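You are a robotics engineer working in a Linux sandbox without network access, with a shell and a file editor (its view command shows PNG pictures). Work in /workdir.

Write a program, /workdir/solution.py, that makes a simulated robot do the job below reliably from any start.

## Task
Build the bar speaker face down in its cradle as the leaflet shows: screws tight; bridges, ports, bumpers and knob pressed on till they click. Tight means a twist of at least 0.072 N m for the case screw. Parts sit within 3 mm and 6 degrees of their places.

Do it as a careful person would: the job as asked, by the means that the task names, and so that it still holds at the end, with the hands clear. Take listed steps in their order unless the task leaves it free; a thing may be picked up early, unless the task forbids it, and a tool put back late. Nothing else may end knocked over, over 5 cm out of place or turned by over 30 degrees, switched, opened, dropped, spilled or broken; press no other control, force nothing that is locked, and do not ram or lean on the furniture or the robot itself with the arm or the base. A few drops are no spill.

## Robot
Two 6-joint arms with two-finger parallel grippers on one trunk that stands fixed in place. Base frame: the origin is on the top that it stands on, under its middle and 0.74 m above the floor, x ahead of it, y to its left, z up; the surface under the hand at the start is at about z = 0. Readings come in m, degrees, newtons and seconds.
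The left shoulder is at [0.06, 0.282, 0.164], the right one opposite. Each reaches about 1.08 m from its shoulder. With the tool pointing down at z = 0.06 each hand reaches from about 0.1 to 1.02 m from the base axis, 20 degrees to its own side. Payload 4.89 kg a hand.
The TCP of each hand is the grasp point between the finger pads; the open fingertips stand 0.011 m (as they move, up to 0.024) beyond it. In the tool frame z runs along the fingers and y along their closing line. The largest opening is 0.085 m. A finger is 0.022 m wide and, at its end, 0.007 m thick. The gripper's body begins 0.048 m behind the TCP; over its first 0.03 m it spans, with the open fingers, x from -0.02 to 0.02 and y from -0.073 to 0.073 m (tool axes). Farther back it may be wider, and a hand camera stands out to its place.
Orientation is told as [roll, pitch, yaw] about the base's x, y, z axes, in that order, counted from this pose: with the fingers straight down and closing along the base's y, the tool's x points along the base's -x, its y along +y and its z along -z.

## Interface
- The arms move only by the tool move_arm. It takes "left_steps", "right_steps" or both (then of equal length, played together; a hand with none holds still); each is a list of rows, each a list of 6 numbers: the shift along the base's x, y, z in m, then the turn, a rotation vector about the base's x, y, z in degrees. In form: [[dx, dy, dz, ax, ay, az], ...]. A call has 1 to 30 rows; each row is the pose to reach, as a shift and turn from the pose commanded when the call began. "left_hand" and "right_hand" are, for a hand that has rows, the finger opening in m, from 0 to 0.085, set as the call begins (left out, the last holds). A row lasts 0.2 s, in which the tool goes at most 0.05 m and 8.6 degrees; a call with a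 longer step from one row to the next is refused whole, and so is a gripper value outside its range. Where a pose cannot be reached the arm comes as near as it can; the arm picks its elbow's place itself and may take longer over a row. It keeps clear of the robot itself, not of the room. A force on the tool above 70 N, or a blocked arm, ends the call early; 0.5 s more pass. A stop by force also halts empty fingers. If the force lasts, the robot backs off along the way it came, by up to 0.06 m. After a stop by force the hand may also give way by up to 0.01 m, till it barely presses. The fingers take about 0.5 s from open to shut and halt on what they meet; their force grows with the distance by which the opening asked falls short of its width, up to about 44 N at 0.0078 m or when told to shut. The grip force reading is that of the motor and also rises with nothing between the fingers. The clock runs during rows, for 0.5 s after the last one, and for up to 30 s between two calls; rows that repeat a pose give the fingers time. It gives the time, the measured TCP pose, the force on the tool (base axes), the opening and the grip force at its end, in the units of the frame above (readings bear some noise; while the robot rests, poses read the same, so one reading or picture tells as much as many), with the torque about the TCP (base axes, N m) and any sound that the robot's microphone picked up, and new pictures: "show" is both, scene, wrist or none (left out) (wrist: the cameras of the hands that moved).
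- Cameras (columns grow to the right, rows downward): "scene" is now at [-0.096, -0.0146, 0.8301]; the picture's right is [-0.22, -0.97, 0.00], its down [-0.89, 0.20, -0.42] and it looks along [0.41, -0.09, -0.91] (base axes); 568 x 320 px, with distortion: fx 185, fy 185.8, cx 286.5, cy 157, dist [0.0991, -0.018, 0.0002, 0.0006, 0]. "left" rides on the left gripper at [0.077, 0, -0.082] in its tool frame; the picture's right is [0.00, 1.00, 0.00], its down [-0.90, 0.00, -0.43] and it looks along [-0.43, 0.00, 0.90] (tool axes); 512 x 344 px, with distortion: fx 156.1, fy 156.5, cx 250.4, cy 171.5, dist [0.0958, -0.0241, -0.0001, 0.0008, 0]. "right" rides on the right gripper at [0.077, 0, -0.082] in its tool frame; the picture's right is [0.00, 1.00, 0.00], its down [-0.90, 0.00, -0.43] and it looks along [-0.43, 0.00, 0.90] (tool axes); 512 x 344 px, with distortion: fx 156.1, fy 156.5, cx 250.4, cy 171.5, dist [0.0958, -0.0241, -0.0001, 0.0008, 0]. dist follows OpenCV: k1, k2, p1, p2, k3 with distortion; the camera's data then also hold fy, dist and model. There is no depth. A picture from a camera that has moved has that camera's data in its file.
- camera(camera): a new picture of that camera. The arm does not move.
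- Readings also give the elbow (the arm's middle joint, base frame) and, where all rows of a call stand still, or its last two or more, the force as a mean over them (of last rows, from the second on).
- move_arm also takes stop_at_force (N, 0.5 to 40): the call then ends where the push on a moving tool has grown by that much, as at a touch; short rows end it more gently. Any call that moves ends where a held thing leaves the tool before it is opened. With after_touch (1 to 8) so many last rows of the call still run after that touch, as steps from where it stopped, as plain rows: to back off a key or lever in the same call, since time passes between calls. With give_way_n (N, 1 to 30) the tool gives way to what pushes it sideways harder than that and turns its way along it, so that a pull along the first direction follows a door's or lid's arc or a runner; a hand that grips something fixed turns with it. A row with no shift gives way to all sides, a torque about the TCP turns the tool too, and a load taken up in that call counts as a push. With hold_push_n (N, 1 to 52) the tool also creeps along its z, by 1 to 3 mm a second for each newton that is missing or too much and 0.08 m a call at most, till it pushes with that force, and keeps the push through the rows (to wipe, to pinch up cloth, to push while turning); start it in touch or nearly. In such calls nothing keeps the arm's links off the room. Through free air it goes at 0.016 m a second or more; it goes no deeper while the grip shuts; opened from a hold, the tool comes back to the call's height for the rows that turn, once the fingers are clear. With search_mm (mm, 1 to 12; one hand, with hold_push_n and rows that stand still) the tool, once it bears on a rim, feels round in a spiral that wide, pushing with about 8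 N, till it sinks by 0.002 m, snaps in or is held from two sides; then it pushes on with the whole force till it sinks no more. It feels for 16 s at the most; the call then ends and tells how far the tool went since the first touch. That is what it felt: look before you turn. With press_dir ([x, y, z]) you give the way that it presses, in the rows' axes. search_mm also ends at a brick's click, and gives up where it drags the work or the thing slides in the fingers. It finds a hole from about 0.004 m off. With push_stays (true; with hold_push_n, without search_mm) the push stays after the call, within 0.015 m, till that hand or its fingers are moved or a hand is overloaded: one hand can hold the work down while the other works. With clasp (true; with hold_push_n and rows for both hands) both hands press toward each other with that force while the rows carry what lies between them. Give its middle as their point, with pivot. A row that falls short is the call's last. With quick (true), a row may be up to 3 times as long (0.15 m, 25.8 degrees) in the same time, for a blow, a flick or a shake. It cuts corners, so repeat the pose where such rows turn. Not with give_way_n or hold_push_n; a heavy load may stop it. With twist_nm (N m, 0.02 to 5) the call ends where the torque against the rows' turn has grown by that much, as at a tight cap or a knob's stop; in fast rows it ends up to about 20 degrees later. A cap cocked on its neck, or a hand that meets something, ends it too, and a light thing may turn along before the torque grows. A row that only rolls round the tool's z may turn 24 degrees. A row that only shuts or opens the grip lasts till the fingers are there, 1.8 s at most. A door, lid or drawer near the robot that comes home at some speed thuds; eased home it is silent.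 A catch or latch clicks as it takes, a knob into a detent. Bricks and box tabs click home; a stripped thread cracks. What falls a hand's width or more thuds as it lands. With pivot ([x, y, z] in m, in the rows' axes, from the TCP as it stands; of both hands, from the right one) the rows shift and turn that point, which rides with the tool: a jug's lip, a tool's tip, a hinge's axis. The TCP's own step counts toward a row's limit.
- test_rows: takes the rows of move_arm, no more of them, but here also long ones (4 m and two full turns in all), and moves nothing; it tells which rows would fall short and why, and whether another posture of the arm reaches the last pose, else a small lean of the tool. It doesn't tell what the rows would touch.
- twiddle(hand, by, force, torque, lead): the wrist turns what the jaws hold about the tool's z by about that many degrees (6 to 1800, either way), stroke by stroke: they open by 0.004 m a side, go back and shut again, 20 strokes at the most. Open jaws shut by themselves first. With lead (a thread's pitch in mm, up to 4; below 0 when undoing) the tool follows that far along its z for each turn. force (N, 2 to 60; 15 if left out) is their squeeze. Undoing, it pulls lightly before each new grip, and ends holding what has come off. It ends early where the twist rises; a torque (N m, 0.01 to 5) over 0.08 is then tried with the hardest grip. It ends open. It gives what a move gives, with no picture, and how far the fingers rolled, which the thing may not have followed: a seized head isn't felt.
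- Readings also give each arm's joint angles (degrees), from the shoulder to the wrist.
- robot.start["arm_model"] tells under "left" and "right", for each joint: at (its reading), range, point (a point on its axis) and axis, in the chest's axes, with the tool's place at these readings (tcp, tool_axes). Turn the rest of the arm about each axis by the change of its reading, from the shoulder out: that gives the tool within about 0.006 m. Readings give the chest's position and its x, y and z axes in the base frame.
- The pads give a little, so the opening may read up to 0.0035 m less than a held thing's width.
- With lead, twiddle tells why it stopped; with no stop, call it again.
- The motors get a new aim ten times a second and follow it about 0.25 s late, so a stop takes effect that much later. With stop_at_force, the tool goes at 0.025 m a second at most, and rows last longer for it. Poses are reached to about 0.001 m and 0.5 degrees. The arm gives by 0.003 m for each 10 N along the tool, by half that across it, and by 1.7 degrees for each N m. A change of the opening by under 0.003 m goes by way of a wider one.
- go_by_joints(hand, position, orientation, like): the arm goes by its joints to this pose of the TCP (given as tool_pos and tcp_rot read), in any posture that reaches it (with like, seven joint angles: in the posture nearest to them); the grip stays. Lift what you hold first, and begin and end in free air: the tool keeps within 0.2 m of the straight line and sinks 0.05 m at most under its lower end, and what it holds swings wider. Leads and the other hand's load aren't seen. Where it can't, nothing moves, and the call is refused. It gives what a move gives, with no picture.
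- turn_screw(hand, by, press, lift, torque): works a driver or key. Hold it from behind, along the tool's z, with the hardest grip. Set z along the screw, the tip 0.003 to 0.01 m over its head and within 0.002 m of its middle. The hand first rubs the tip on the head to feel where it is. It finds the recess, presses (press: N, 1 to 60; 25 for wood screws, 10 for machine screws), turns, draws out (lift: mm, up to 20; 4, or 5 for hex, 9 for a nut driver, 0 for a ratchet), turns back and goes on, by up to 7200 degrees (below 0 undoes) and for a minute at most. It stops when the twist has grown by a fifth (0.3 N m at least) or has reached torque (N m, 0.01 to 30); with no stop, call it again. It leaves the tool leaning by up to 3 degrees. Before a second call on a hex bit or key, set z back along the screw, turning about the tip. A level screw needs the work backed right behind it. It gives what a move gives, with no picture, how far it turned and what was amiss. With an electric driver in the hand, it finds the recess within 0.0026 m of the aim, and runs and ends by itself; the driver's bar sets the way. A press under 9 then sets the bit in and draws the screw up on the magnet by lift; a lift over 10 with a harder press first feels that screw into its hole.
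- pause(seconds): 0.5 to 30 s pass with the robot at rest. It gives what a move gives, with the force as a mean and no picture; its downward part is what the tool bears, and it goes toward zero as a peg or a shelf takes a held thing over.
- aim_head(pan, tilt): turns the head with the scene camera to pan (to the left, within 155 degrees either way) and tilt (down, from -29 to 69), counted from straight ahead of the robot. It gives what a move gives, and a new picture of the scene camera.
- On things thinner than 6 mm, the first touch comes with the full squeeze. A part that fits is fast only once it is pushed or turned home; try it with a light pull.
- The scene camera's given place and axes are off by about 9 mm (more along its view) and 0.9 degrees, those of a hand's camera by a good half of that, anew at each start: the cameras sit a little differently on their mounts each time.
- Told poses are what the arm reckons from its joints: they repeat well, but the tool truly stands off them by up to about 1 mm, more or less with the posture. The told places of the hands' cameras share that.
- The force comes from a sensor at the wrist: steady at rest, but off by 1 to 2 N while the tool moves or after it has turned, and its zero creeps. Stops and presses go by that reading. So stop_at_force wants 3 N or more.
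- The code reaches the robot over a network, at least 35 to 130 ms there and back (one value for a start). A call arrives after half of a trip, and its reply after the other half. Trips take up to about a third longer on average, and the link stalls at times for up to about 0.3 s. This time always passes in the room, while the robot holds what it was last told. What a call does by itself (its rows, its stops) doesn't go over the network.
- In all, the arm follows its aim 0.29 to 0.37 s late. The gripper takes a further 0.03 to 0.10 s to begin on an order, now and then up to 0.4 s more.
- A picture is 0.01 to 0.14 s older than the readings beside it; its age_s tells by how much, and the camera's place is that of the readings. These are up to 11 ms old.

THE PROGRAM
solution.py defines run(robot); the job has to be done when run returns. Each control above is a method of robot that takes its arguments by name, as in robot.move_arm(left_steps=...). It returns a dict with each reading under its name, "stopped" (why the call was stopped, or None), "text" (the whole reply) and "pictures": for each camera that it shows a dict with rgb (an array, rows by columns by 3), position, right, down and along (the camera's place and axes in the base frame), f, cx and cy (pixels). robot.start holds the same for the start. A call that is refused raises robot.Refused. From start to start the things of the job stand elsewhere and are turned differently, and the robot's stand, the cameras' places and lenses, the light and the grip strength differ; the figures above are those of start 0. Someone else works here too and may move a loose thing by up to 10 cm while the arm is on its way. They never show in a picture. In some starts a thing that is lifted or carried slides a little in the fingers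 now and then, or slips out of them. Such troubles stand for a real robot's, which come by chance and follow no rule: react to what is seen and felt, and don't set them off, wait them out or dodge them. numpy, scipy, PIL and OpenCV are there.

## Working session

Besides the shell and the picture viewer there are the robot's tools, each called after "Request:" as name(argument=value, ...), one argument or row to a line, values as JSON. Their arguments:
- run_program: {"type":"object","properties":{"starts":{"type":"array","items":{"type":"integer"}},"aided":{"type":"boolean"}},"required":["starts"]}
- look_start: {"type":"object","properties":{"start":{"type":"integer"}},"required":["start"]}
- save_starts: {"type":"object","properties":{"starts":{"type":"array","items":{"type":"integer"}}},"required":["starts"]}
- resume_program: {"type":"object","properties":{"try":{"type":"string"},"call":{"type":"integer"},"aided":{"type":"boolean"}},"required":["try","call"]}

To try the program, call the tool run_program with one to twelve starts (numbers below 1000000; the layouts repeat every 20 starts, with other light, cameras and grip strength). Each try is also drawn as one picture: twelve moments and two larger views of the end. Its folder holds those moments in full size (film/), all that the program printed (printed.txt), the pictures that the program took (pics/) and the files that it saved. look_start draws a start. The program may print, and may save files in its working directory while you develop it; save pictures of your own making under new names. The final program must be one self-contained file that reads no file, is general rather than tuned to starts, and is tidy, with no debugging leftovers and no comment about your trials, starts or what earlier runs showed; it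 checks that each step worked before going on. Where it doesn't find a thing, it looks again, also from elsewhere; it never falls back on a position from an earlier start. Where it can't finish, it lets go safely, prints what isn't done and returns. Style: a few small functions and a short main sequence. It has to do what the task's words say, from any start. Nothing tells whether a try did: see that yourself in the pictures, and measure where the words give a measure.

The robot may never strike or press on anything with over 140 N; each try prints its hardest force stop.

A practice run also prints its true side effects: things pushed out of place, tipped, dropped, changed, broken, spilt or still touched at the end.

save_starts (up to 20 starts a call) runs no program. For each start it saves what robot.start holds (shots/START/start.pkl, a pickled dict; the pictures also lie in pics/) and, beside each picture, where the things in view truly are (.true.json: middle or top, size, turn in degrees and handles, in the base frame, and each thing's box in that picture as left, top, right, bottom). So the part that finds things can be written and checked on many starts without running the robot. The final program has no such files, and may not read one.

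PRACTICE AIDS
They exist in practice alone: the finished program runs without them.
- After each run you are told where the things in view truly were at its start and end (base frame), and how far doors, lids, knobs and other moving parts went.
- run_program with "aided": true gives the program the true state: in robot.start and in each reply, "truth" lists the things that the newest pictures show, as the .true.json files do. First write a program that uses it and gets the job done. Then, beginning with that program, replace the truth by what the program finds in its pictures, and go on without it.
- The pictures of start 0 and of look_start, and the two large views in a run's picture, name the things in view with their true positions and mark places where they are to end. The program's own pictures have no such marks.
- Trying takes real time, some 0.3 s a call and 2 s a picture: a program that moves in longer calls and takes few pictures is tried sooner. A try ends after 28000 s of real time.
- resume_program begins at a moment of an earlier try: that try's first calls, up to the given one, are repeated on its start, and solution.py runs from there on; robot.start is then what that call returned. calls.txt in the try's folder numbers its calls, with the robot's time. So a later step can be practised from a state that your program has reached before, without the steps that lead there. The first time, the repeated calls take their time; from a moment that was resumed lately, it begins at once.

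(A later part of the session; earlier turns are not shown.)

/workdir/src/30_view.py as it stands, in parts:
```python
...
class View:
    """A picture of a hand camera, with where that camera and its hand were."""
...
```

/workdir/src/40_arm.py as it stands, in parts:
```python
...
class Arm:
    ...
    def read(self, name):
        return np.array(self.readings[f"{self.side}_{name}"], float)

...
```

```bash
cd /workdir && cat src/10_geometry.py src/30_view.py src/40_arm.py dev/hook.py dev/e6.py
```

```text
"""Builds the bar speaker in its cradle, in the order of the leaflet.

Lengths are in mm, angles in degrees, and poses are 4 x 4 matrices in the base frame.
"""
import itertools
from collections import namedtuple
from dataclasses import dataclass, field

import cv2
import numpy as np
from scipy.ndimage import gaussian_filter1d
from scipy.spatial.transform import Rotation

cv2.setNumThreads(1)


class Trouble(Exception):
    """A step did not work out."""


# ---------------------------------------------------------------- geometry

def frame(x=0.0, y=0.0, z=0.0, roll=0.0, pitch=0.0, yaw=0.0):
    pose = np.eye(4)
    pose[:3, :3] = Rotation.from_euler("xyz", [roll, pitch, yaw], degrees=True).as_matrix()
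    pose[:3, 3] = x, y, z
    return pose


def angles(pose):
    """Roll, pitch and yaw."""
    return np.degrees([np.arctan2(pose[2, 1], pose[2, 2]), -np.arcsin(np.clip(pose[2, 0], -1, 1)),
                       np.arctan2(pose[1, 0], pose[0, 0])])


def tilt(pose):
    return np.degrees(np.arccos(np.clip(pose[2, 2], -1, 1)))


def wrap(angle, period=360):
    return (angle + period / 2) % period - period / 2


def raised(pose, height):
    return frame(z=height) @ pose


def at_height(pose, z):
    return raised(pose, z - pose[2, 3])


def apply(pose, points):
    return np.asarray(points, float) @ pose[:3, :3].T + pose[:3, 3]


def apart(a, b):
    """Level distance between two poses."""
    return np.linalg.norm(a[:2, 3] - b[:2, 3])


def unit(vectors):
    return vectors / (np.linalg.norm(vectors, axis=-1, keepdims=True) + 1e-12)


inverse = np.linalg.inv

# An upright box, or a cylinder of diameter `length` where there is no width.
Solid = namedtuple("Solid", "x y bottom top length width", defaults=[None])


def distance(solids, points):
    """Roughly how far the points are from the nearest solid; below zero inside it."""
    nearest = np.full(points.shape[:-1], np.inf)
    for s in solids:
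        x, y, z = points[..., 0] - s.x, points[..., 1] - s.y, points[..., 2]
        if s.width is None:
            side = np.hypot(x, y) - s.length / 2
        else:
            side = np.maximum(abs(x) - s.length / 2, abs(y) - s.width / 2)
        nearest = np.minimum(nearest, np.maximum(side, np.maximum(s.bottom - z, z - s.top)))
    return nearest


# Edges are rows of a point, its tangent, and +1 or -1 where the outer side is known to be lighter or darker.

def line(a, b, sign=0, spacing=3.0):
    a, b = np.array(a, float), np.array(b, float)
    count = max(2, int(np.linalg.norm(b - a) / spacing))
    along = (np.arange(count)[:, None] + 0.5) / count
    return np.c_[a + along * (b - a), np.tile(unit(b - a), (count, 1)), np.full(count, sign)]


def ring(x, y, z, diameter, sign=0):
    a = np.linspace(0, 2 * np.pi, int(np.clip(diameter, 8, 24)) * 2, endpoint=False)
    return np.c_[x + diameter / 2 * np.cos(a), y + diameter / 2 * np.sin(a), z + 0 * a,
                 -np.sin(a), np.cos(a), 0 * a, sign + 0 * a]


def corners(x, y, length, width):
    return [(x + i * length / 2, y + j * width / 2) for i, j in ((-1, -1), (1, -1), (1, 1), (-1, 1))]


def outline(x, y, z, length, width, sign=0, spacing=3.0):
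    points = [(*corner, z) for corner in corners(x, y, length, width)]
    return np.vstack([line(points[i - 1], points[i], sign, spacing) for i in range(4)])


# ---------------------------------------------------------------- pictures

def fingertip(gap):
    """How far the fingertips stand beyond the TCP."""
    return np.interp(gap, [0, 20, 40, 55, 70, 85], [24.3, 24.3, 22.9, 20.6, 16.8, 11.0])


def hand_solids(gap):
    tip = -fingertip(gap)
    solids = [Solid(0, 0, tip + 58, 100, 40, 120 + gap * 0.3), Solid(0, 0, 85, 300, 90)]
    for side in (-1, 1):
        solids += [Solid(0, side * (gap / 2 + 4), tip, tip + 38, 22, 8),
                   Solid(0, side * (gap / 2 + 12), tip + 38, tip + 58, 30, 32)]
    return solids


class View:
    """A picture of a hand camera, with where that camera and its hand were."""

    def __init__(self, picture, mount, hand, gap):
        self.rgb = np.asarray(picture["rgb"], np.float32)
        self.focus = np.array([picture["f"], picture["fy"]])
        self.centre = np.array([picture["cx"], picture["cy"]])
        self.distortion = np.array(picture["dist"], float)
        u, _, v = np.linalg.svd(np.array([picture["right"], picture["down"], picture["along"]]).T)
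        self.told = frame(*np.array(picture["position"]) * 1000)
        self.told[:3, :3] = u @ v
        self.pose, self.hand, self.gap = self.told @ mount, hand, gap

    @property
    def eye(self):
        return self.pose[:3, 3]

    def project(self, points):
        local = (points - self.eye) @ self.pose[:3, :3]
        depth = np.maximum(local[..., 2], 1e-3)
        x, y = local[..., 0] / depth, local[..., 1] / depth
        k1, k2, p1, p2, k3 = self.distortion
        r = np.minimum(x * x + y * y, 3.5)
        gain = 1 + r * (k1 + r * (k2 + r * k3)) + 2 * np.clip(p1 * y + p2 * x, -0.1, 0.1)
        return np.clip(np.stack([x * gain + p2 * r, y * gain + p1 * r], -1) * self.focus + self.centre, -3e3, 3e3)

    def on_level(self, pixels, z):
        """Where the rays of these pixels meet the height z."""
        flat = cv2.undistortPointsIter((np.reshape(pixels, (-1, 1, 2)) - self.centre) / self.focus, np.eye(3),
                                       self.distortion, None, None, (cv2.TERM_CRITERIA_COUNT, 20, 0))[:, 0]
        rays = np.c_[flat, np.ones(len(flat))] @ self.pose[:3, :3].T
        return self.eye + rays * (z - self.eye[2]) / np.minimum(rays[:, 2:], -0.01)


# ---------------------------------------------------------------- arms
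# The hand's frame has its origin at the TCP, z up the fingers, y along their closing line and the camera at -x.

TRAVEL = 125.0          # height of the TCP at which hand and load clear all but the leaflet
CAMERA = np.array([-77.0, 0.0, 82.0])
WRIST = np.array([0.0, 0.0, 242.0])
SHOULDER_OFFSET = 134.0
NEAREST, FARTHEST = 235.0, 880.0    # of the wrist from the arm's own axis
TWIST_LIMIT = 165.0


class Arm:
    """One arm with its gripper and camera; both arms share one dict of the newest readings."""

    def __init__(self, robot, side, readings):
        self.robot, self.side, self.readings = robot, side, readings
        self.sign = 1 if side == "left" else -1
        self.axis = np.array([60.0, self.sign * 420.0])
        self.mount = np.eye(4)

    def read(self, name):
        return np.array(self.readings[f"{self.side}_{name}"], float)

    @property
    def pose(self):
        return frame(*self.read("tool_pos") * 1000, *self.read("tcp_rot"))

    @property
    def gap(self):
        return float(self.read("finger_gap")) * 1000

    def span(self, pose):
        return apply(pose, WRIST)[:2] - self.axis

    def heading(self, pose):
        x, y = self.span(pose)
        return np.degrees(np.arctan2(y, x) + self.sign * np.arcsin(min(1, SHOULDER_OFFSET / np.hypot(x, y))))

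    def twist(self, pose):
        """About how far the last joint is turned at this pose."""
        return wrap(angles(pose)[2] - self.heading(pose))

    def in_range(self, pose):
        return NEAREST <= np.linalg.norm(self.span(pose)) <= FARTHEST and abs(self.twist(pose)) < TWIST_LIMIT - 10

    def rows(self, poses):
        now = self.pose
        turns = Rotation.from_matrix([p[:3, :3] @ now[:3, :3].T for p in poses]).as_rotvec(degrees=True)
        return np.c_[[(p[:3, 3] - now[:3, 3]) / 1000 for p in poses], turns].tolist()

    def play(self, poses, gap=None, **options):
        """One call of move_arm through these poses."""
        if gap is not None:
            options[f"{self.side}_hand"] = float(np.clip(gap, 0, 85)) / 1000
        reply = self.robot.move_arm(**{f"{self.side}_steps": self.rows(poses)}, **options)
        self.readings.update(reply)
        return reply

    def way(self, start, end, step=44.0):
        """Poses from start to end that keep off the arm's own axis and within the last joint's range."""
        a, b = (np.r_[p[:3, 3], angles(p)[:2], self.heading(p) + self.twist(p)] for p in (start, end))
        nearest = min(NEAREST + 30, *(np.linalg.norm(self.span(p)) for p in (start, end)))
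        turn = np.hypot(np.linalg.norm(b[3:5] - a[3:5]), abs(b[5] - a[5]) + abs(b[3] - a[3]))
        count = int(max(np.linalg.norm(b[:3] - a[:3]) / step, turn / 8.0)) + 1
        while True:
            poses = [frame(*values) for values in np.linspace(a, b, count + 1)]
            for pose in poses:
                span = self.span(pose)
                pose[:2, 3] += unit(span) * max(0, nearest - np.linalg.norm(span))
            if np.linalg.norm(np.diff([p[:3, 3] for p in poses], axis=0), axis=1).max() < 48:
                return poses[1:]
            count += 1

    def can_follow(self, poses):
        poses = poses[::-(len(poses) // 30 + 1)][::-1]
        return "fall short" not in self.robot.test_rows(**{f"{self.side}_steps": self.rows(poses)})["text"]

    def follow(self, poses, gap=None, rest=0):
        poses = poses + poses[-1:] * rest
        for first in range(0, len(poses), 30):
            reply = self.play(poses[first:first + 30], gap)
            if reply["stopped"] or "out of reach" in reply["text"]:
                raise Trouble(f"the {self.side} arm stopped: {reply['stopped'] or 'out of reach'}")

    def move(self, pose, gap=None, step=44.0, rest=0):
        self.follow(self.way(self.pose, pose, step), gap, rest)

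    def look(self):
        picture = self.robot.camera(camera=self.side)["pictures"][self.side]
        return View(picture, self.mount, self.pose, self.gap)


def camera_at(x, y, z, yaw, pitch=0.0):
    """The hand's pose that puts its camera at this place."""
    return frame(x, y, z, 0, pitch, yaw) @ frame(*-CAMERA)




# ======================= development only =======================
import pickle, builtins, time, traceback, sys
_T = dict(n=0, calls=0, t=0.0, truth=[], tag='')
def log(*a):
    with open('log.txt', 'a') as f: builtins.print('[%d %.0fs]' % (_T['calls'], _T['t']), *a, file=f)
np.set_printoptions(precision=2, suppress=True, linewidth=200)
class Spy:
    def __init__(s, robot):
        s._r = robot; s.start = robot.start; s.Refused = robot.Refused
        s.last = dict(robot.start)
    def __getattr__(s, name):
        f = getattr(s._r, name)
        def call(**kw):
            r = f(**kw)
            _T['calls'] += 1; _T['t'] = r.get('t', _T['t'])
            if name == 'camera' and r.get('truth'): _T['truth'] = r['truth']
            if name == 'camera': _T['pic'] = r['pictures'][kw['camera']]
            side = 'left' if ('left_steps' in kw or kw.get('hand') == 'left' or kw.get('camera') == 'left') else 'right'
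            if name == 'pause': side = _T.get('side', side)
            _T['side'] = side
            o = 'left' if side == 'right' else 'right'
            txt = '|'.join(l for l in r['text'].split('\n') if not l.startswith((o + '_', 'chest', 'head', 't:', side + '_elbow', side + '_joint', side + ' joints', o + ' joints')))
            for a, b in [(side + '_', ''), ('tool_pos: ', ''), ('tcp_rot: ', ''), ('wrist_force: ', 'F'), ('moment: ', 'M'), ('finger_gap: ', 'gap'), ('grasp_force: ', 'G'), (', ', ','), ("the force on the tool changed by as much as was asked; the commanded pose now lies on the row's line,as far along as the tool got", 'TOUCH')]: txt = txt.replace(a, b)
            fr = sys._getframe(1); names = []
            while fr and len(names) < 5: names.append(fr.f_code.co_name); fr = fr.f_back
            names = [n for n in names if n not in ('play', 'follow', 'move', 'wrapped', '_look')][:2]
            with open('calls.log', 'a') as g:
                builtins.print(_T['calls'], '%.1f' % _T['t'], side[0], name.replace('move_arm', ''), '<'.join(names), {k.replace(side + '_', ''): (len(v) if k.endswith('steps') else (round(v, 4) if isinstance(v, float) else v)) for k, v in kw.items() if k != 'camera'} or '', txt, file=g)
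            return r
        return call
_look0 = Arm.look
def _look(self):
    v = _look0(self)
    v.name = 'v%04d' % _T['calls']
    d = dict(_T['pic']); d['png'] = cv2.imencode('.png', d.pop('rgb'))[1]
    pickle.dump(dict(picture=d, mount=self.mount, hand=v.hand, gap=v.gap, side=self.side, truth=_T['truth'], tag=_T['tag'] or sys._getframe(1).f_code.co_name), open(v.name + '.pkl', 'wb'))
    return v
Arm.look = _look

def find_wood(view):
    r, g, b = np.moveaxis(cv2.GaussianBlur(view.rgb, (0, 0), 1) + 8, -1, 0)
    X, Y = np.meshgrid(np.arange(120, 460, 2.), np.arange(-450, 450, 2.), indexing='ij')
    uv = view.project(np.stack([X, Y, 12 + 0 * X], -1)).astype(np.float32)
    m = cv2.remap(((r > 1.02 * g) & (r > 1.15 * b) & (r > 70)).astype(np.uint8), uv[..., 0], uv[..., 1], 0)
    m = cv2.morphologyEx(m, cv2.MORPH_OPEN, np.ones((15, 15)))
    c = max(cv2.findContours(m, cv2.RETR_EXTERNAL, cv2.CHAIN_APPROX_NONE)[0], key=cv2.contourArea)
    (u, v), sz, a = cv2.minAreaRect(c)
    log('wood', 120 + 2 * v, -450 + 2 * u, sz, a)
    return np.array([120 + 2 * v, -450 + 2 * u])

def run(robot):
    robot = Spy(robot)
    rd = dict(robot.start)
    L, R = Arm(robot, 'left', rd), Arm(robot, 'right', rd)
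    log(robot.start['arm_model']['left']['point'][0], robot.start['chest position'], L.pose[:3, 3], R.pose[:3, 3])
    things = {}
    def look(arm, tag):
        _T['tag'] = tag
        v = arm.look()
        for t in _T['truth']: things[(t['name'], tuple(t['centre']))] = t
        return v
    def park(a): return frame(380, a.sign * 560, 300, 0, 0, a.sign * 30)
    for a in (L, R):
        up = at_height(a.pose, max(310, a.pose[2, 3]))
        a.follow(a.way(a.pose, up) + a.way(up, park(a)))
    def go(a, pose, tag):
        try:
            a.move(pose, rest=1)
            return look(a, tag)
        except Trouble as e: log(tag, e)
    for a in (R, L):
        v = go(a, camera_at(280, 0, 330, 0, 15), 'first')
        c = find_wood(v)
        end = c + [0, -a.sign * 130]
        h = a.heading(frame(*end, 120))
        for tw in (135, 45, -45, -135):
            go(a, frame(*end, 105, 0, 0, h + a.sign * tw), 'cal')
        go(a, frame(*(c + [0, a.sign * 100]), 105, 0, 0, 0), 'cal')
        views = [(330, -80, 290, 25), (320, -35, 290, 25), (320, 20, 290, 25), (520, 12, 330, 15), (480, -20, 330, 10)] if a is L else \
                [(290, -80, 240, 20), (270, -30, 240, 20), (270, 25, 240, 20), (420, 18, 240, 10), (420, -5, 240, 10), (430, -32, 240, 10)]
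        for r, ang, z, pitch in views:
            ang *= a.sign
            go(a, camera_at(*(a.axis + r * np.array([np.cos(np.radians(ang)), np.sin(np.radians(ang))])), z, ang, pitch), 'survey')
        hub = frame(400, a.sign * 420, 140)
        a.move(hub)
        mine = [t for t in things.values() if t['name'] != 'leaflet' and (t['name'] in ('case screw', 'rear shell', 'front housing', 'cross screwdriver')) == (a is R)]
        for t in sorted(mine, key=lambda t: (t['centre'][0] > 0.44, np.arctan2(t['centre'][1] * 1000 - a.axis[1], t['centre'][0] * 1000 - 60))):
            p = np.array(t['centre']) * 1000
            rad = np.degrees(np.arctan2(*(p[:2] - a.axis)[::-1]))
            yaw = {'rear shell': 90, 'front housing': 0}.get(t['name'], rad)
            far = p[0] > 440 and a is L
            if far: yaw = 80
            pose = camera_at(p[0], p[1], 200, yaw) if t['name'] != 'front housing' else camera_at(p[0] - 20, p[1], 230, 0, 15)
            if not a.in_range(pose): pose = camera_at(*(p[:2] + unit(p[:2] - a.axis) * 40), 220, rad, 20)
            way = a.way(a.pose, hub) + a.way(hub, pose) if far else a.way(a.pose, pose)
            if not a.can_follow(way): log('cannot look', t['name'], p); continue
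            a.follow(way, rest=1); look(a, 'close ' + t['name'] + ' %.0f %.0f' % (p[0], p[1]))
        a.move(hub)
        if a is L and abs(c[1] + 80) < 3:
            for d in (100, 130, 160, 190, 220, 240):
                for yaw in (0, 90, -90):
                    log('reach', d, yaw, [(lean, round(np.linalg.norm(a.span(frame(60 + d, 420, 0, 0, lean, yaw))))) + tuple(int(a.can_follow(a.way(a.pose, frame(60 + d, 420, z, 0, lean, yaw)))) for z in (125, 25)) for lean in ((0, 15, 30, 45) if yaw == 0 else (0,))])
        a.move(park(a))
    pickle.dump(list(things.values()), open('things.pk', 'wb'))
```

```bash
cd /workdir && for s in 0 1 2 3 4 5 6 7 9 12 14 19; do echo "== $s"; cat runs/008_start$s/log.txt | cut -c1-220 | head -30 | grep -v reach; done; grep reach runs/008_start0/log.txt | cut -c1-200
```

```text
== 0
[0 0s] [0.06, 0.42, 0.0] [-0.0001, 0.0001, 0.164] [549.  285.3 306.6] [ 535.7 -168.   246.1]
[4 9s] wood 285.0 -81.0 (61.0, 187.0) 90.0
[52 74s] wood 294.0 -82.0 (64.0, 196.0) 90.0
== 1
[0 0s] [0.06, 0.42, 0.0] [-0.0, 0.0001, 0.1642] [538.3 157.6 298.8] [ 507.7 -239.9  253.7]
[4 9s] wood 283.0 -83.0 (63.0, 193.0) 90.0
[52 73s] wood 290.0 -80.0 (58.0, 182.0) 90.0
== 2
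[0 0s] [0.06, 0.42, 0.0] [-0.0001, -0.0001, 0.164] [516.1 219.7 251.1] [ 589.4 -330.1  291. ]
[4 9s] wood 241.0 -126.0 (59.0, 184.0) 90.0
[55 74s] wood 245.49903869628906 -128.18511962890625 (63.94853210449219, 194.0675811767578) 89.15123748779297
[68 93s] survey the left arm stopped: stopped in row 7 (left hand): the arm was blocked (hand on something outside); the commanded pose is now the measured one
[75 101s] cannot look bar driver [  86. -122.   12.]
== 3
[0 0s] [0.06, 0.42, 0.0] [-0.0001, -0.0001, 0.1641] [529.1 397.3 324.2] [590.6 -63.8 276.3]
[4 9s] wood 283.0 25.0 (65.0, 199.0) 90.0
[43 60s] cannot look case screw [  55. -122.   10.]
[50 71s] wood 282.0 23.0 (62.0, 193.0) 90.0
[75 110s] cannot look medium coil [ 280. -875.   11.]
[76 110s] cannot look screw block [ 240. -385.    9.]
== 4
[0 0s] [0.06, 0.42, 0.0] [-0.0002, 0.0002, 0.1639] [307.4 779.  350.8] [385.7  49.6 321. ]
[4 9s] wood 292.0 77.0 (62.0, 193.0) 90.0
[49 58s] wood 290.77244567871094 70.010009765625 (186.12393188476562, 62.38005447387695) 0.46580907702445984
== 5
[0 0s] [0.06, 0.42, 0.0] [0.0, 0.0001, 0.1639] [641.1 488.7 337.1] [558.4 -51.3 305.8]
[4 10s] wood 290.0 -31.000030517578125 (190.99996948242188, 61.99999237060547) -0.0
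[52 71s] wood 293.0 -28.0 (61.0, 188.0) 90.0
[77 109s] cannot look screw block [ 240. -435.    9.]
== 6
[0 0s] [0.06, 0.42, 0.0] [-0.0001, 0.0, 0.1639] [547.8 122.2 246.2] [ 494.8 -339.2  294.6]
[4 9s] wood 239.84564971923828 -128.82427978515625 (187.34991455078125, 60.84147644042969) 0.5256346464157104
[52 73s] wood 233.99999237060547 -140.00003051757812 (195.99996948242188, 63.99999237060547) -0.0
[65 92s] survey the left arm stopped: stopped in row 7 (left hand): the arm was blocked (hand on something outside); the commanded pose is now the measured one
[69 96s] cannot look steel mesh disc [  72. -101.    3.]
== 7
[0 0s] [0.06, 0.42, 0.0] [-0.0001, 0.0001, 0.164] [378.6 881.2 265.9] [560.4  -3.  246.1]
[4 10s] wood 286.0 113.0 (62.0, 189.0) 90.0
[44 56s] wood 286.9763488769531 118.2742919921875 (188.46176147460938, 62.364009857177734) 0.784824550151825
[69 95s] cannot look medium coil [ 280. -775.   11.]
[70 95s] cannot look screw block [ 240. -285.    9.]
== 9
[0 0s] [0.06, 0.42, 0.0] [-0.0001, -0.0001, 0.1639] [156.4 797.3 303.1] [472.9  42.9 267. ]
[4 10s] wood 293.19642639160156 65.983154296875 (60.894535064697266, 186.18812561035156) 89.46454620361328
[52 74s] wood 279.0 67.0 (63.0, 193.0) 90.0
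[80 115s] cannot look screw block [ 240. -335.    9.]
== 12
[0 0s] [0.06, 0.42, 0.0] [-0.0001, -0.0, 0.1639] [207.6 920.8 246.3] [465.7  91.3 260. ]
[4 11s] wood 293.0444641113281 130.98175048828125 (193.1619110107422, 62.676063537597656) 0.5115559101104736
[46 56s] wood 292.0 115.99993896484375 (187.99996948242188, 61.99999237060547) 0.0
[71 94s] cannot look medium coil [ 280. -775.   11.]
[72 94s] cannot look screw block [ 240. -285.    9.]
== 14
[0 0s] [0.06, 0.42, 0.0] [-0.0001, 0.0, 0.1639] [207.6 924.6 288.4] [473.9  30.3 247.9]
[4 10s] wood 288.0 120.0 (62.0, 188.0) 90.0
[44 55s] wood 289.0 125.0 (186.99996948242188, 60.99999237060547) 0.0
[66 89s] cannot look screw block [ 240. -285.    9.]
== 19
[0 0s] [0.06, 0.42, 0.0] [-0.0, 0.0001, 0.1639] [176.5 766.3 283.5] [558.  -57.2 338.3]
[4 10s] wood 286.0 23.0 (62.0, 191.0) 90.0
[52 70s] wood 287.0 21.0 (61.0, 191.0) 90.0
[77 107s] cannot look medium coil [ 280. -875.   11.]
[81 109s] cannot look screw block [ 240. -385.    9.]
[55 79s] cal the left arm stopped: out of reach
[56 80s] cal the left arm stopped: out of reach
[57 81s] cal the left arm stopped: out of reach
[118 140s] reach 100 0 [(0, 100, 0, 0), (15, 163, 0, 0), (30, 221, 0, 0), (45, 271, 0, 1)]
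[120 140s] reach 100 90 [(0, 100, 0, 0)]
[122 140s] reach 100 -90 [(0, 100, 0, 0)]
[130 140s] reach 130 0 [(0, 130, 0, 0), (15, 193, 0, 0), (30, 251, 0, 1), (45, 301, 1, 1)]
[132 140s] reach 130 90 [(0, 130, 0, 0)]
[134 140s] reach 130 -90 [(0, 130, 0, 0)]
[142 140s] reach 160 0 [(0, 160, 0, 0), (15, 223, 0, 0), (30, 281, 1, 1), (45, 331, 1, 1)]
[144 140s] reach 160 90 [(0, 160, 0, 0)]
[146 140s] reach 160 -90 [(0, 160, 0, 0)]
[154 140s] reach 190 0 [(0, 190, 0, 0), (15, 253, 1, 1), (30, 311, 1, 1), (45, 361, 1, 1)]
[156 140s] reach 190 90 [(0, 190, 1, 0)]
[158 140s] reach 190 -90 [(0, 190, 0, 0)]
[166 140s] reach 220 0 [(0, 220, 1, 0), (15, 283, 1, 1), (30, 341, 1, 1), (45, 391, 1, 1)]
[168 140s] reach 220 90 [(0, 220, 1, 0)]
[170 140s] reach 220 -90 [(0, 220, 1, 0)]
[178 140s] reach 240 0 [(0, 240, 1, 0), (15, 303, 1, 1), (30, 361, 1, 1), (45, 411, 1, 1)]
[180 140s] reach 240 90 [(0, 240, 1, 0)]
[182 140s] reach 240 -90 [(0, 240, 1, 0)]
```

```bash
cd /workdir && grep -n -i -E "stop|sound|thud|block" runs/008_start{2,6,12}/calls.log | cut -c1-420; cat runs/008_start6/printed.txt | head; cat tools/mont.py tools/cv.py tools/ef.py tools/last.sh tools/log.sh
```

```text
runs/008_start2/calls.log:68:68 92.7 l  go<run {'steps': 7} [0.5732,0.5376,0.2242]|[0.0,17.0,13.4]|F[1.1,0.8,-0.1]|M[-0.11,0.17,0.0]|gap0.0851|G0.1|the left wrist leant on something,up to 141 N|hardest press of base,trunk or arm so far: 52 N|stops so far: 1|stopped in row 7 (left hand): the arm was blocked (hand on something outside); the commanded pose is now the measured one
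runs/008_start2/calls.log:69:69 95.1 l  go<run {'steps': 8} [0.5687,0.234,0.2361]|[0.0,10.0,-20.0]|F[-0.5,1.0,2.9]|M[-0.18,-0.16,0.02]|gap0.0851|G0.0|hardest press of base,trunk or arm so far: 52 N|stops so far: 1
runs/008_start2/calls.log:71:71 97.5 l  run<<module> {'steps': 7} [0.3997,0.4209,0.1393]|[0.0,0.0,0.0]|F[0.7,-1.4,-0.3]|M[0.19,0.09,-0.01]|gap0.0851|G0.1|hardest press of base,trunk or arm so far: 52 N|stops so far: 1
runs/008_start2/calls.log:73:73 100.8 l  run<<module> {'steps': 12} [0.0733,0.1239,0.1186]|[-0.1,0.0,-87.6]|F[-2.0,1.4,6.4]|M[-0.21,-0.31,0.06]|gap0.0851|G0.0|hardest press of base,trunk or arm so far: 52 N|stops so far: 1
runs/008_start2/calls.log:77:77 102.9 l  run<<module> {'steps': 5} [0.1159,-0.0134,0.1175]|[-0.1,0.2,-82.6]|F[-2.0,0.7,6.4]|M[-0.12,-0.32,0.06]|gap0.0851|G0.0|hardest press of base,trunk or arm so far: 52 N|stops so far: 1
runs/008_start2/calls.log:80:80 105.3 l  run<<module> {'steps': 7} [0.1116,0.2151,0.1166]|[0.4,19.5,-75.5]|F[-3.5,0.6,7.1]|M[-0.45,-0.6,-0.12]|gap0.0851|G0.0|hardest press of base,trunk or arm so far: 52 N|stops so far: 1
runs/008_start2/calls.log:83:83 107.9 l  run<<module> {'steps': 8} [0.326,0.0559,0.1182]|[-0.1,0.3,-54.1]|F[-2.2,0.5,4.2]|M[-0.11,-0.33,0.04]|gap0.0851|G0.1|hardest press of base,trunk or arm so far: 52 N|stops so far: 1
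runs/008_start2/calls.log:86:86 109.7 l  run<<module> {'steps': 4} [0.2888,0.1525,0.1186]|[0.0,0.0,-49.6]|F[-1.0,0.1,3.3]|M[-0.03,-0.18,0.02]|gap0.0851|G0.1|hardest press of base,trunk or arm so far: 52 N|stops so far: 1
runs/008_start2/calls.log:89:89 111.5 l  run<<module> {'steps': 4} [0.3976,0.0956,0.1169]|[-0.1,-0.2,-44.0]|F[-0.8,0.8,3.8]|M[-0.14,-0.12,0.03]|gap0.0851|G0.1|hardest press of base,trunk or arm so far: 52 N|stops so far: 1
runs/008_start2/calls.log:92:92 113.7 l  run<<module> {'steps': 6} [0.3211,0.2683,0.1183]|[0.1,-0.1,-30.1]|F[-0.6,0.5,3.2]|M[-0.08,-0.11,0.01]|gap0.0851|G0.1|hardest press of base,trunk or arm so far: 52 N|stops so far: 1
runs/008_start2/calls.log:95:95 115.5 l  run<<module> {'steps': 4} [0.4077,0.2205,0.1181]|[0.1,0.1,-29.6]|F[-0.7,0.3,2.5]|M[-0.06,-0.12,0.01]|gap0.0851|G0.1|hardest press of base,trunk or arm so far: 52 N|stops so far: 1
runs/008_start2/calls.log:98:98 117.7 l  run<<module> {'steps': 6} [0.2644,0.3735,0.1168]|[-0.4,20.1,-13.0]|F[-0.3,1.3,3.0]|M[-0.2,-0.22,0.06]|gap0.0851|G0.0|hardest press of base,trunk or arm so far: 52 N|stops so far: 1
runs/008_start2/calls.log:101:101 119.5 l  run<<module> {'steps': 4} [0.3201,0.3636,0.1182]|[0.4,0.2,-12.2]|F[0.1,-1.3,1.6]|M[0.16,-0.01,0.0]|gap0.0851|G0.0|hardest press of base,trunk or arm so far: 52 N|stops so far: 1
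runs/008_start2/calls.log:104:104 123.5 l  run<<module> {'steps': 15} [0.4911,0.2371,0.1176]|[-0.1,-0.3,80.0]|F[2.8,-1.3,-4.3]|M[0.2,0.48,-0.04]|gap0.0851|G0.1|hardest press of base,trunk or arm so far: 52 N|stops so far: 1
runs/008_start2/calls.log:107:107 129.1 l  run<<module> {'steps': 23} [0.4604,0.2898,0.1188]|[0.0,0.1,80.4]|F[2.3,-1.4,-5.5]|M[0.2,0.38,-0.04]|gap0.0851|G0.0|hardest press of base,trunk or arm so far: 52 N|stops so far: 1
runs/008_start2/calls.log:110:110 134.0 l  run<<module> {'steps': 23} [0.5606,0.2879,0.1396]|[-3.3,0.0,53.3]|F[-0.7,0.0,-1.6]|M[0.07,0.31,-0.11]|gap0.0856|G0.1|hardest press of base,trunk or arm so far: 52 N|stops so far: 2,the hardest at 70 N|stopped in row 21 (left hand): the force on the tool passed its limit at 70 N (the readings are from after the stop); the commanded pose is now the measured one
runs/008_start6/calls.log:65:65 91.8 l  go<run {'steps': 7} [0.5703,0.5373,0.2253]|[-0.2,17.6,13.1]|F[0.3,0.5,0.3]|M[-0.02,0.01,0.03]|gap0.0853|G0.2|the left wrist leant on something,up to 727 N|hardest press of base,trunk or arm so far: 722 N|stops so far: 1|stopped in row 7 (left hand): the arm was blocked (hand on something outside); the commanded pose is now the measured one
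runs/008_start6/calls.log:66:66 94.2 l  go<run {'steps': 8} [0.5686,0.235,0.2359]|[0.0,10.3,-20.0]|F[-0.8,1.0,-0.4]|M[-0.14,-0.09,0.04]|gap0.0853|G0.0|hardest press of base,trunk or arm so far: 722 N|stops so far: 1
runs/008_start6/calls.log:68:68 96.5 l  run<<module> {'steps': 7} [0.4002,0.4197,0.1397]|[-0.1,-0.3,0.0]|F[-0.4,0.2,0.4]|M[0.0,-0.05,0.0]|gap0.0853|G0.0|hardest press of base,trunk or arm so far: 722 N|stops so far: 1
runs/008_start6/calls.log:71:71 100.3 l  run<<module> {'steps': 14} [0.1212,-0.0437,0.1185]|[-0.1,0.0,-82.5]|F[-2.1,0.9,-0.8]|M[-0.19,-0.26,0.03]|gap0.0853|G0.0|hardest press of base,trunk or arm so far: 722 N|stops so far: 1
runs/008_start6/calls.log:74:74 102.6 l  run<<module> {'steps': 6} [0.1196,0.1675,0.1174]|[0.1,0.0,-76.5]|F[-1.8,0.2,-1.0]|M[-0.09,-0.26,0.03]|gap0.0853|G0.1|hardest press of base,trunk or arm so far: 722 N|stops so far: 1
runs/008_start6/calls.log:77:77 104.6 l  run<<module> {'steps': 5} [0.2466,0.0597,0.1179]|[-0.1,-0.1,-63.1]|F[-2.2,0.9,-0.8]|M[-0.18,-0.29,0.03]|gap0.0853|G0.0|hardest press of base,trunk or arm so far: 722 N|stops so far: 1
runs/008_start6/calls.log:80:80 106.6 l  run<<module> {'steps': 5} [0.378,0.0094,0.1187]|[0.3,0.2,-52.0]|F[-1.7,0.3,-0.5]|M[-0.1,-0.22,0.02]|gap0.0853|G0.1|hardest press of base,trunk or arm so far: 722 N|stops so far: 1
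runs/008_start6/calls.log:83:83 108.2 l  run<<module> {'steps': 3} [0.3472,0.0901,0.1177]|[-0.2,-0.1,-48.8]|F[-1.6,0.3,-0.4]|M[-0.07,-0.23,0.03]|gap0.0853|G0.0|hardest press of base,trunk or arm so far: 722 N|stops so far: 1
runs/008_start6/calls.log:86:86 110.0 l  run<<module> {'steps': 4} [0.435,0.0257,0.1184]|[0.2,0.0,-46.5]|F[-1.3,0.9,-0.7]|M[-0.18,-0.15,0.02]|gap0.0853|G0.1|hardest press of base,trunk or arm so far: 722 N|stops so far: 1
runs/008_start6/calls.log:89:89 112.1 l  run<<module> {'steps': 5} [0.4807,0.1562,0.118]|[-0.3,-0.3,-31.9]|F[-1.4,0.0,-0.3]|M[-0.04,-0.21,0.01]|gap0.0853|G0.0|hardest press of base,trunk or arm so far: 722 N|stops so far: 1
runs/008_start6/calls.log:92:92 113.9 l  run<<module> {'steps': 4} [0.4507,0.2712,0.1178]|[0.3,0.4,-21.0]|F[-0.3,-0.3,0.1]|M[0.04,-0.04,0.02]|gap0.0853|G0.1|hardest press of base,trunk or arm so far: 722 N|stops so far: 1
runs/008_start6/calls.log:95:95 115.7 l  run<<module> {'steps': 4} [0.4925,0.3682,0.1184]|[-0.2,-0.2,-6.8]|F[-0.7,0.3,0.0]|M[-0.06,-0.11,0.01]|gap0.0853|G0.0|hardest press of base,trunk or arm so far: 722 N|stops so far: 1
runs/008_start6/calls.log:98:98 119.7 l  run<<module> {'steps': 15} [0.5573,0.2059,0.1178]|[0.2,0.3,80.0]|F[1.8,0.0,1.8]|M[0.05,0.23,-0.02]|gap0.0853|G0.1|hardest press of base,trunk or arm so far: 722 N|stops so far: 1
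runs/008_start6/calls.log:101:101 125.4 l  run<<module> {'steps': 23} [0.5989,0.2884,0.1175]|[0.0,0.0,80.1]|F[2.0,-0.3,1.5]|M[0.11,0.28,-0.03]|gap0.0853|G0.2|hardest press of base,trunk or arm so far: 722 N|stops so far: 1
runs/008_start6/calls.log:104:104 131.0 l  run<<module> {'steps': 23} [0.5312,0.4102,0.1182]|[-0.1,-0.1,79.8]|F[1.3,-0.4,2.1]|M[0.1,0.16,-0.02]|gap0.0853|G0.1|hardest press of base,trunk or arm so far: 722 N|stops so far: 1
runs/008_start6/calls.log:106:106 133.9 l  run<<module> {'steps': 10} [0.4002,0.4197,0.1396]|[-0.3,-0.2,-0.2]|F[-0.2,0.2,-0.1]|M[-0.01,-0.01,0.0]|gap0.0853|G0.1|hardest press of base,trunk or arm so far: 722 N|stops so far: 1
runs/008_start6/calls.log:107:107 135.7 l  run<<module> {'steps': 5} [0.3796,0.5599,0.3005]|[0.2,-0.1,30.2]|F[0.3,0.2,0.5]|M[0.0,0.02,-0.02]|gap0.0853|G0.2|hardest press of base,trunk or arm so far: 722 N|stops so far: 1
runs/008_start12/calls.log:98:98 118.8 l  run<<module> {'steps': 23} [0.6767,0.4414,0.1204]|[-0.3,0.0,75.3]|F[-2.7,-1.7,4.3]|M[0.13,-0.03,-0.21]|gap0.0821|G0.0|stops so far: 1,the hardest at 70 N|stopped in row 23 (left hand): the force on the tool passed its limit at 70 N (the readings are from after the stop); the commanded pose is now the measured one
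import sys,cv2,pickle,numpy as np
# usage: mont.py out cols scale [flip] [crop=x0,y0,x1,y1] files
out,cols,scale=sys.argv[1],int(sys.argv[2]),float(sys.argv[3])
fs=sys.argv[4:]; flip='flip' in fs; crop=None; gam=1
for f in fs:
    if f.startswith('crop='): crop=[int(x) for x in f[5:].split(',')]
    if f.startswith('gam='): gam=float(f[4:])
fs=[f for f in fs if f!='flip' and '=' not in f]
ims=[]
for f in fs:
    im=pickle.load(open(f,'rb'))['rgb'][...,::-1] if f.endswith('.pkl') else cv2.imread(f)
    if crop: im=im[crop[1]:crop[3],crop[0]:crop[2]]
    if flip: im=im[::-1,::-1]
    im=cv2.resize(np.ascontiguousarray(im),None,fx=scale,fy=scale,interpolation=cv2.INTER_CUBIC if scale>=1 else cv2.INTER_AREA)
    if gam!=1: im=(255*(im/255.)**gam).astype(np.uint8)
    cv2.putText(im,f.split('/')[-1][:-4],(3,14),0,0.5,(0,255,255),1)
    ims.append(im)
H=max(i.shape[0] for i in ims);W=max(i.shape[1] for i in ims)
ims=[np.pad(i,((0,H-i.shape[0]),(0,W-i.shape[1]),(0,0))) for i in ims]
while len(ims)%cols: ims.append(np.zeros_like(ims[0]))
cv2.imwrite(out,np.vstack([np.hstack(ims[i:i+cols]) for i in range(0,len(ims),cols)]))
import numpy as np, cv2, pickle, glob
from scipy.spatial.transform import Rotation as Rot
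def load(f): return pickle.load(open(f,'rb'))
class Cam:
    def __init__(s,p,cal=None):
        s.rgb=p['rgb']; s.p=p
        R=np.array([p['right'],p['down'],p['along']]).T
        u,_,vt=np.linalg.svd(R); R=u@vt
        s.R0=R; s.t0=np.array(p['position'],float)
        s.K=np.array([[p['f'],0,p['cx']],[0,p['fy'],p['cy']],[0,0,1]]); s.d=np.array(p['dist'],float)
        s.set(np.zeros(6) if cal is None else cal)
    def set(s,cal):
        s.t=s.t0+s.R0@cal[:3]; s.R=s.R0@Rot.from_rotvec(cal[3:6]).as_matrix()
    def proj(s,P):
        P=np.asarray(P,float); q=(P-s.t)@s.R
        x=q[...,0]/q[...,2]; y=q[...,1]/q[...,2]; r=x*x+y*y; k1,k2,p1,p2,k3=s.d
        g=1+k1*r+k2*r*r
        return np.stack([s.K[0,0]*(x*g+2*p1*x*y+p2*(r+2*x*x))+s.K[0,2], s.K[1,1]*(y*g+p1*(r+2*y*y)+2*p2*x*y)+s.K[1,2]],-1)
    def ray(s,uv):
        uv=np.asarray(uv,float).reshape(-1,1,2)
        n=cv2.undistortPointsIter(uv,s.K,s.d,None,None,(3,50,1e-9)).reshape(-1,2)
        return np.c_[n,np.ones(len(n))]@s.R.T
    def onz(s,uv,z):
        r=s.ray(uv); return s.t+r*((z-s.t[2])/r[:,2])[:,None]
    def rect(s,c,yaw,w,h,z,res):
        a=np.radians(yaw); ex=np.array([np.cos(a),np.sin(a),0]); ey=np.array([-np.sin(a),np.cos(a),0])
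        X,Y=np.meshgrid(np.arange(-w/2,w/2+1e-9,res),np.arange(h/2,-h/2-1e-9,-res))
        P=np.array([c[0],c[1],z])+X[...,None]*ex+Y[...,None]*ey
        uv=s.proj(P).astype(np.float32)
        return cv2.remap(s.rgb,uv[...,0],uv[...,1],cv2.INTER_CUBIC)
    def look(s,c,size,n):
        d=np.array(c)-s.t; d/=np.linalg.norm(d); ex=-s.R[:,0]; ex=ex-d*(ex@d); ex/=np.linalg.norm(ex); ey=np.cross(d,ex)
        X,Y=np.meshgrid(*[np.linspace(-size/2,size/2,n)]*2)
        uv=s.proj(np.array(c)+X[...,None]*ex+Y[...,None]*ey).astype(np.float32)
        return cv2.remap(s.rgb,uv[...,0],uv[...,1],cv2.INTER_CUBIC)
def mont(ims,cols,out,gam=1,names=None):
    H=max(i.shape[0] for i in ims);W=max(i.shape[1] for i in ims)
    ims=[np.pad((255*(i/255.)**gam).astype(np.uint8),((0,H-i.shape[0]),(0,W-i.shape[1]),(0,0))) for i in ims]
    if names:
        for i,n in zip(ims,names): cv2.putText(i,str(n),(3,14),0,0.5,(255,255,0),1)
    while len(ims)%cols: ims.append(np.zeros_like(ims[0]))
    cv2.imwrite(out,np.vstack([np.hstack(ims[i:i+cols]) for i in range(0,len(ims),cols)])[...,::-1])
from cv import *
from scipy.ndimage import gaussian_filter1d
def circle(x,y,z,r,n=32):
    a=np.arange(n)*2*np.pi/n
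    return np.c_[x+r*np.cos(a),y+r*np.sin(a),np.full(n,z),-np.sin(a),np.cos(a),np.zeros(n)]
def line(a,b,n):
    a=np.array(a,float);b=np.array(b,float); s=(np.arange(n)+1)/(n+1)
    return np.c_[a+s[:,None]*(b-a),np.tile((b-a)/np.linalg.norm(b-a),(n,1))]
def box(x,y,z,l,w,nl,nw):
    c=[(x-l/2,y-w/2,z),(x+l/2,y-w/2,z),(x+l/2,y+w/2,z),(x-l/2,y+w/2,z)]
    return np.vstack([line(c[i],c[(i+1)%4],(nl,nw)[i%2]) for i in range(4)])
def put(E,x,y,yaw):
    R=Rot.from_euler('z',yaw,degrees=True).as_matrix()
    return np.c_[E[:,:3]@R.T+[x,y,0],E[:,3:]@R.T]
def find(c,E,reach,pol,ch=(.3,.5,.2)):
    P=E[:,:3]/1000
    uv=c.proj(P); t=c.proj(P+1e-4*E[:,3:])-uv; t/=np.linalg.norm(t,axis=1)[:,None]
    n=np.c_[-t[:,1],t[:,0]]
    s=np.arange(-reach-2,reach+2.01,0.25)
    g=(c.rgb.astype(np.float32)@np.array(ch,np.float32))
    pr=0
    for k in (-0.7,0,0.7):
        q=(uv[:,None]+s[None,:,None]*n[:,None]+k*t[:,None]).astype(np.float32)
        pr=pr+cv2.remap(g,q[...,0],q[...,1],cv2.INTER_CUBIC)/3
    d=gaussian_filter1d(pr,2.4,axis=1,order=1)*4
    d=np.where(pol[:,None]==0,abs(d),d*pol[:,None])
    i=np.argmax(d[:,8:-8],1)+8; r=np.arange(len(i))
    a,b,cc=d[r,i-1],d[r,i],d[r,i+1]
    off=s[i]+0.125*(a-cc)/np.minimum(a-2*b+cc,-1e-6)
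    q=(P-c.t)@c.R
    ok=(b>=a)&(b>=cc)&(b>2)&(uv[:,0]>8)&(uv[:,0]<504)&(uv[:,1]>8)&(uv[:,1]<192)&(np.hypot(q[:,0],q[:,1])<1.6*q[:,2])
    return uv+np.where(ok,off,0)[:,None]*n,n,ok
def fit(cams,model,x0,reaches,free=None,verbose=True):
    x=dict(x0); keys=[k for k in x if free is None or free(k)]
    def setc(x):
        for c in cams:
            h=c.p['cam'][0]
            c.set(np.r_[[x[h+k]/1000 for k in ('tx','ty','tz')],np.radians([x[h+k] for k in ('rx','ry','rz')])])
            if h+'f' in x: c.K[0,0]=c.p['f']+x[h+'f']; c.K[1,1]=c.p['fy']+x[h+'fy']; c.K[0,2]=c.p['cx']+x[h+'cx']; c.K[1,2]=c.p['cy']+x[h+'cy']; c.d[0]=c.p['dist'][0]+x[h+'k1']/100; c.d[1]=c.p['dist'][1]+x[h+'k2']/100
    for reach in reaches:
        setc(x); E,pol,ch=model(x)
        obs=[]
        for c in cams:
            o=find(c,E,reach,pol); o2=find(c,E,reach,pol,(1,-0.6,0))
            obs.append([np.where(ch[:,None] if a.ndim>1 else ch,b,a) for a,b in zip(o,o2)])
        def res(x):
            setc(x); E=model(x)[0]
            return np.concatenate([np.sum((c.proj(E[ok,:3]/1000)-q[ok])*n[ok],1) for c,(q,n,ok) in zip(cams,obs)])
        r=res(x); J=np.array([(res({**x,k:x[k]+0.01})-r)/0.01 for k in keys]).T
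        d=np.zeros(len(keys))
        for _ in range(10):
            w=1/(1+((r+J@d)/(reach/8))**2)
            H=J.T@(J*w[:,None])+1e-3*np.eye(len(keys)); d=-np.linalg.solve(H,J.T@(w*r))
        for k,v in zip(keys,d): x[k]+=v
    r=res(x)
    if verbose: print(len(r),'med',np.median(abs(r)).round(3),' '.join(f'{k}={x[k]:.2f}' for k in keys))
    return x
ls -d /workdir/runs/* | sort -V | tail -${1:-1}
grep -v ^MOVE $1/log.txt | sed 's/tool_pos: //; s/tcp_rot: //; s/wrist_force/F/; s/moment/M/; s/finger_gap/gap/; s/grasp_force/G/; s/, /,/g; s/ | /|/g; s/(right hand)//; s/(left hand)//; s/the force on the tool changed by as much as was asked; the commanded pose now lies on the row.s line,as far along as the tool got/TOUCH/' | cut -c1-${2:-500}
```

View /workdir/runs/008_start6/film.png

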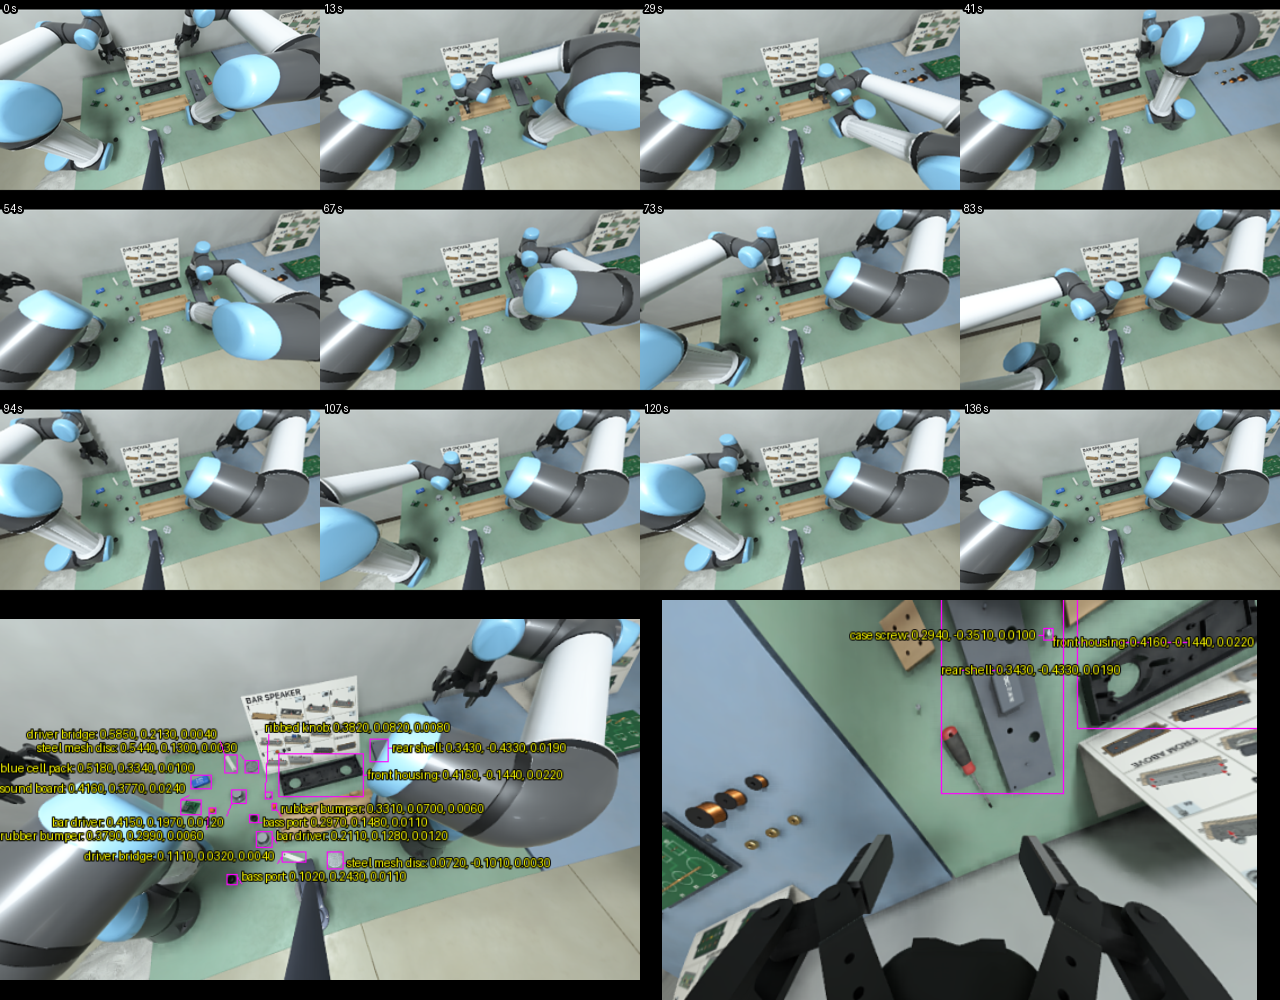

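```bash
cd /workdir && cat > tools/d.py <<'E'
"""offline helpers: load the library from src and saved views"""
import sys, glob, pickle, os, re, time
import numpy as np, cv2
np.set_printoptions(precision=2, suppress=True, linewidth=200)
def lib(pattern='[1-9]*'):
    for f in sorted(glob.glob('/workdir/src/%s.py' % pattern)):
        exec(compile(open(f).read(), f, 'exec'), globals())
lib()
def load(f, mount=None):
    d = pickle.load(open(f, 'rb')); p = dict(d['picture']); p['rgb'] = cv2.imdecode(p.pop('png'), 1)
    v = View(p, d['mount'] if mount is None else mount, d['hand'], d['gap'])
    v.side, v.truth, v.tag, v.name, v.file = d['side'], d['truth'], d['tag'], os.path.basename(f)[:-4], f
    return v
def views(run, tag='', side=None):
    vs = [load(f) for f in sorted(glob.glob('/workdir/runs/%s/v*.pkl' % run))]
    return [v for v in vs if re.search(tag, v.tag) and side in (None, v.side)]
def mont(ims, cols, out, names=None, scale=1, gam=1):
    ims = [np.clip(i, 0, 255).astype(np.uint8) for i in ims]
    ims = [np.dstack([i]*3) if i.ndim == 2 else i for i in ims]
    if scale != 1: ims = [cv2.resize(i, None, fx=scale, fy=scale, interpolation=cv2.INTER_CUBIC if scale > 1 else cv2.INTER_AREA) for i in ims]
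    H = max(i.shape[0] for i in ims); W = max(i.shape[1] for i in ims)
    ims = [np.pad((255*(i/255.)**gam).astype(np.uint8), ((0, H-i.shape[0]), (0, W-i.shape[1]), (0, 0))) for i in ims]
    if names is not None:
        for i, n in zip(ims, names): cv2.putText(i, str(n), (3, 12), 0, 0.4, (255, 255, 0), 1)
    while len(ims) % cols: ims.append(np.zeros_like(ims[0]))
    cv2.imwrite('/workdir/v/' + out + '.png', np.vstack([np.hstack(ims[i:i+cols]) for i in range(0, len(ims), cols)])[..., ::-1])
S8 = [0, 1, 2, 3, 4, 5, 6, 7, 9, 12, 14, 19]
E
cd tools && python -c "
from d import *
vs=[views('008_start%d'%s,'survey','left')[1] for s in S8]
mont([v.rgb[::-1,::-1] for v in vs],3,'a',S8)
"
```

```text
(no output)
```

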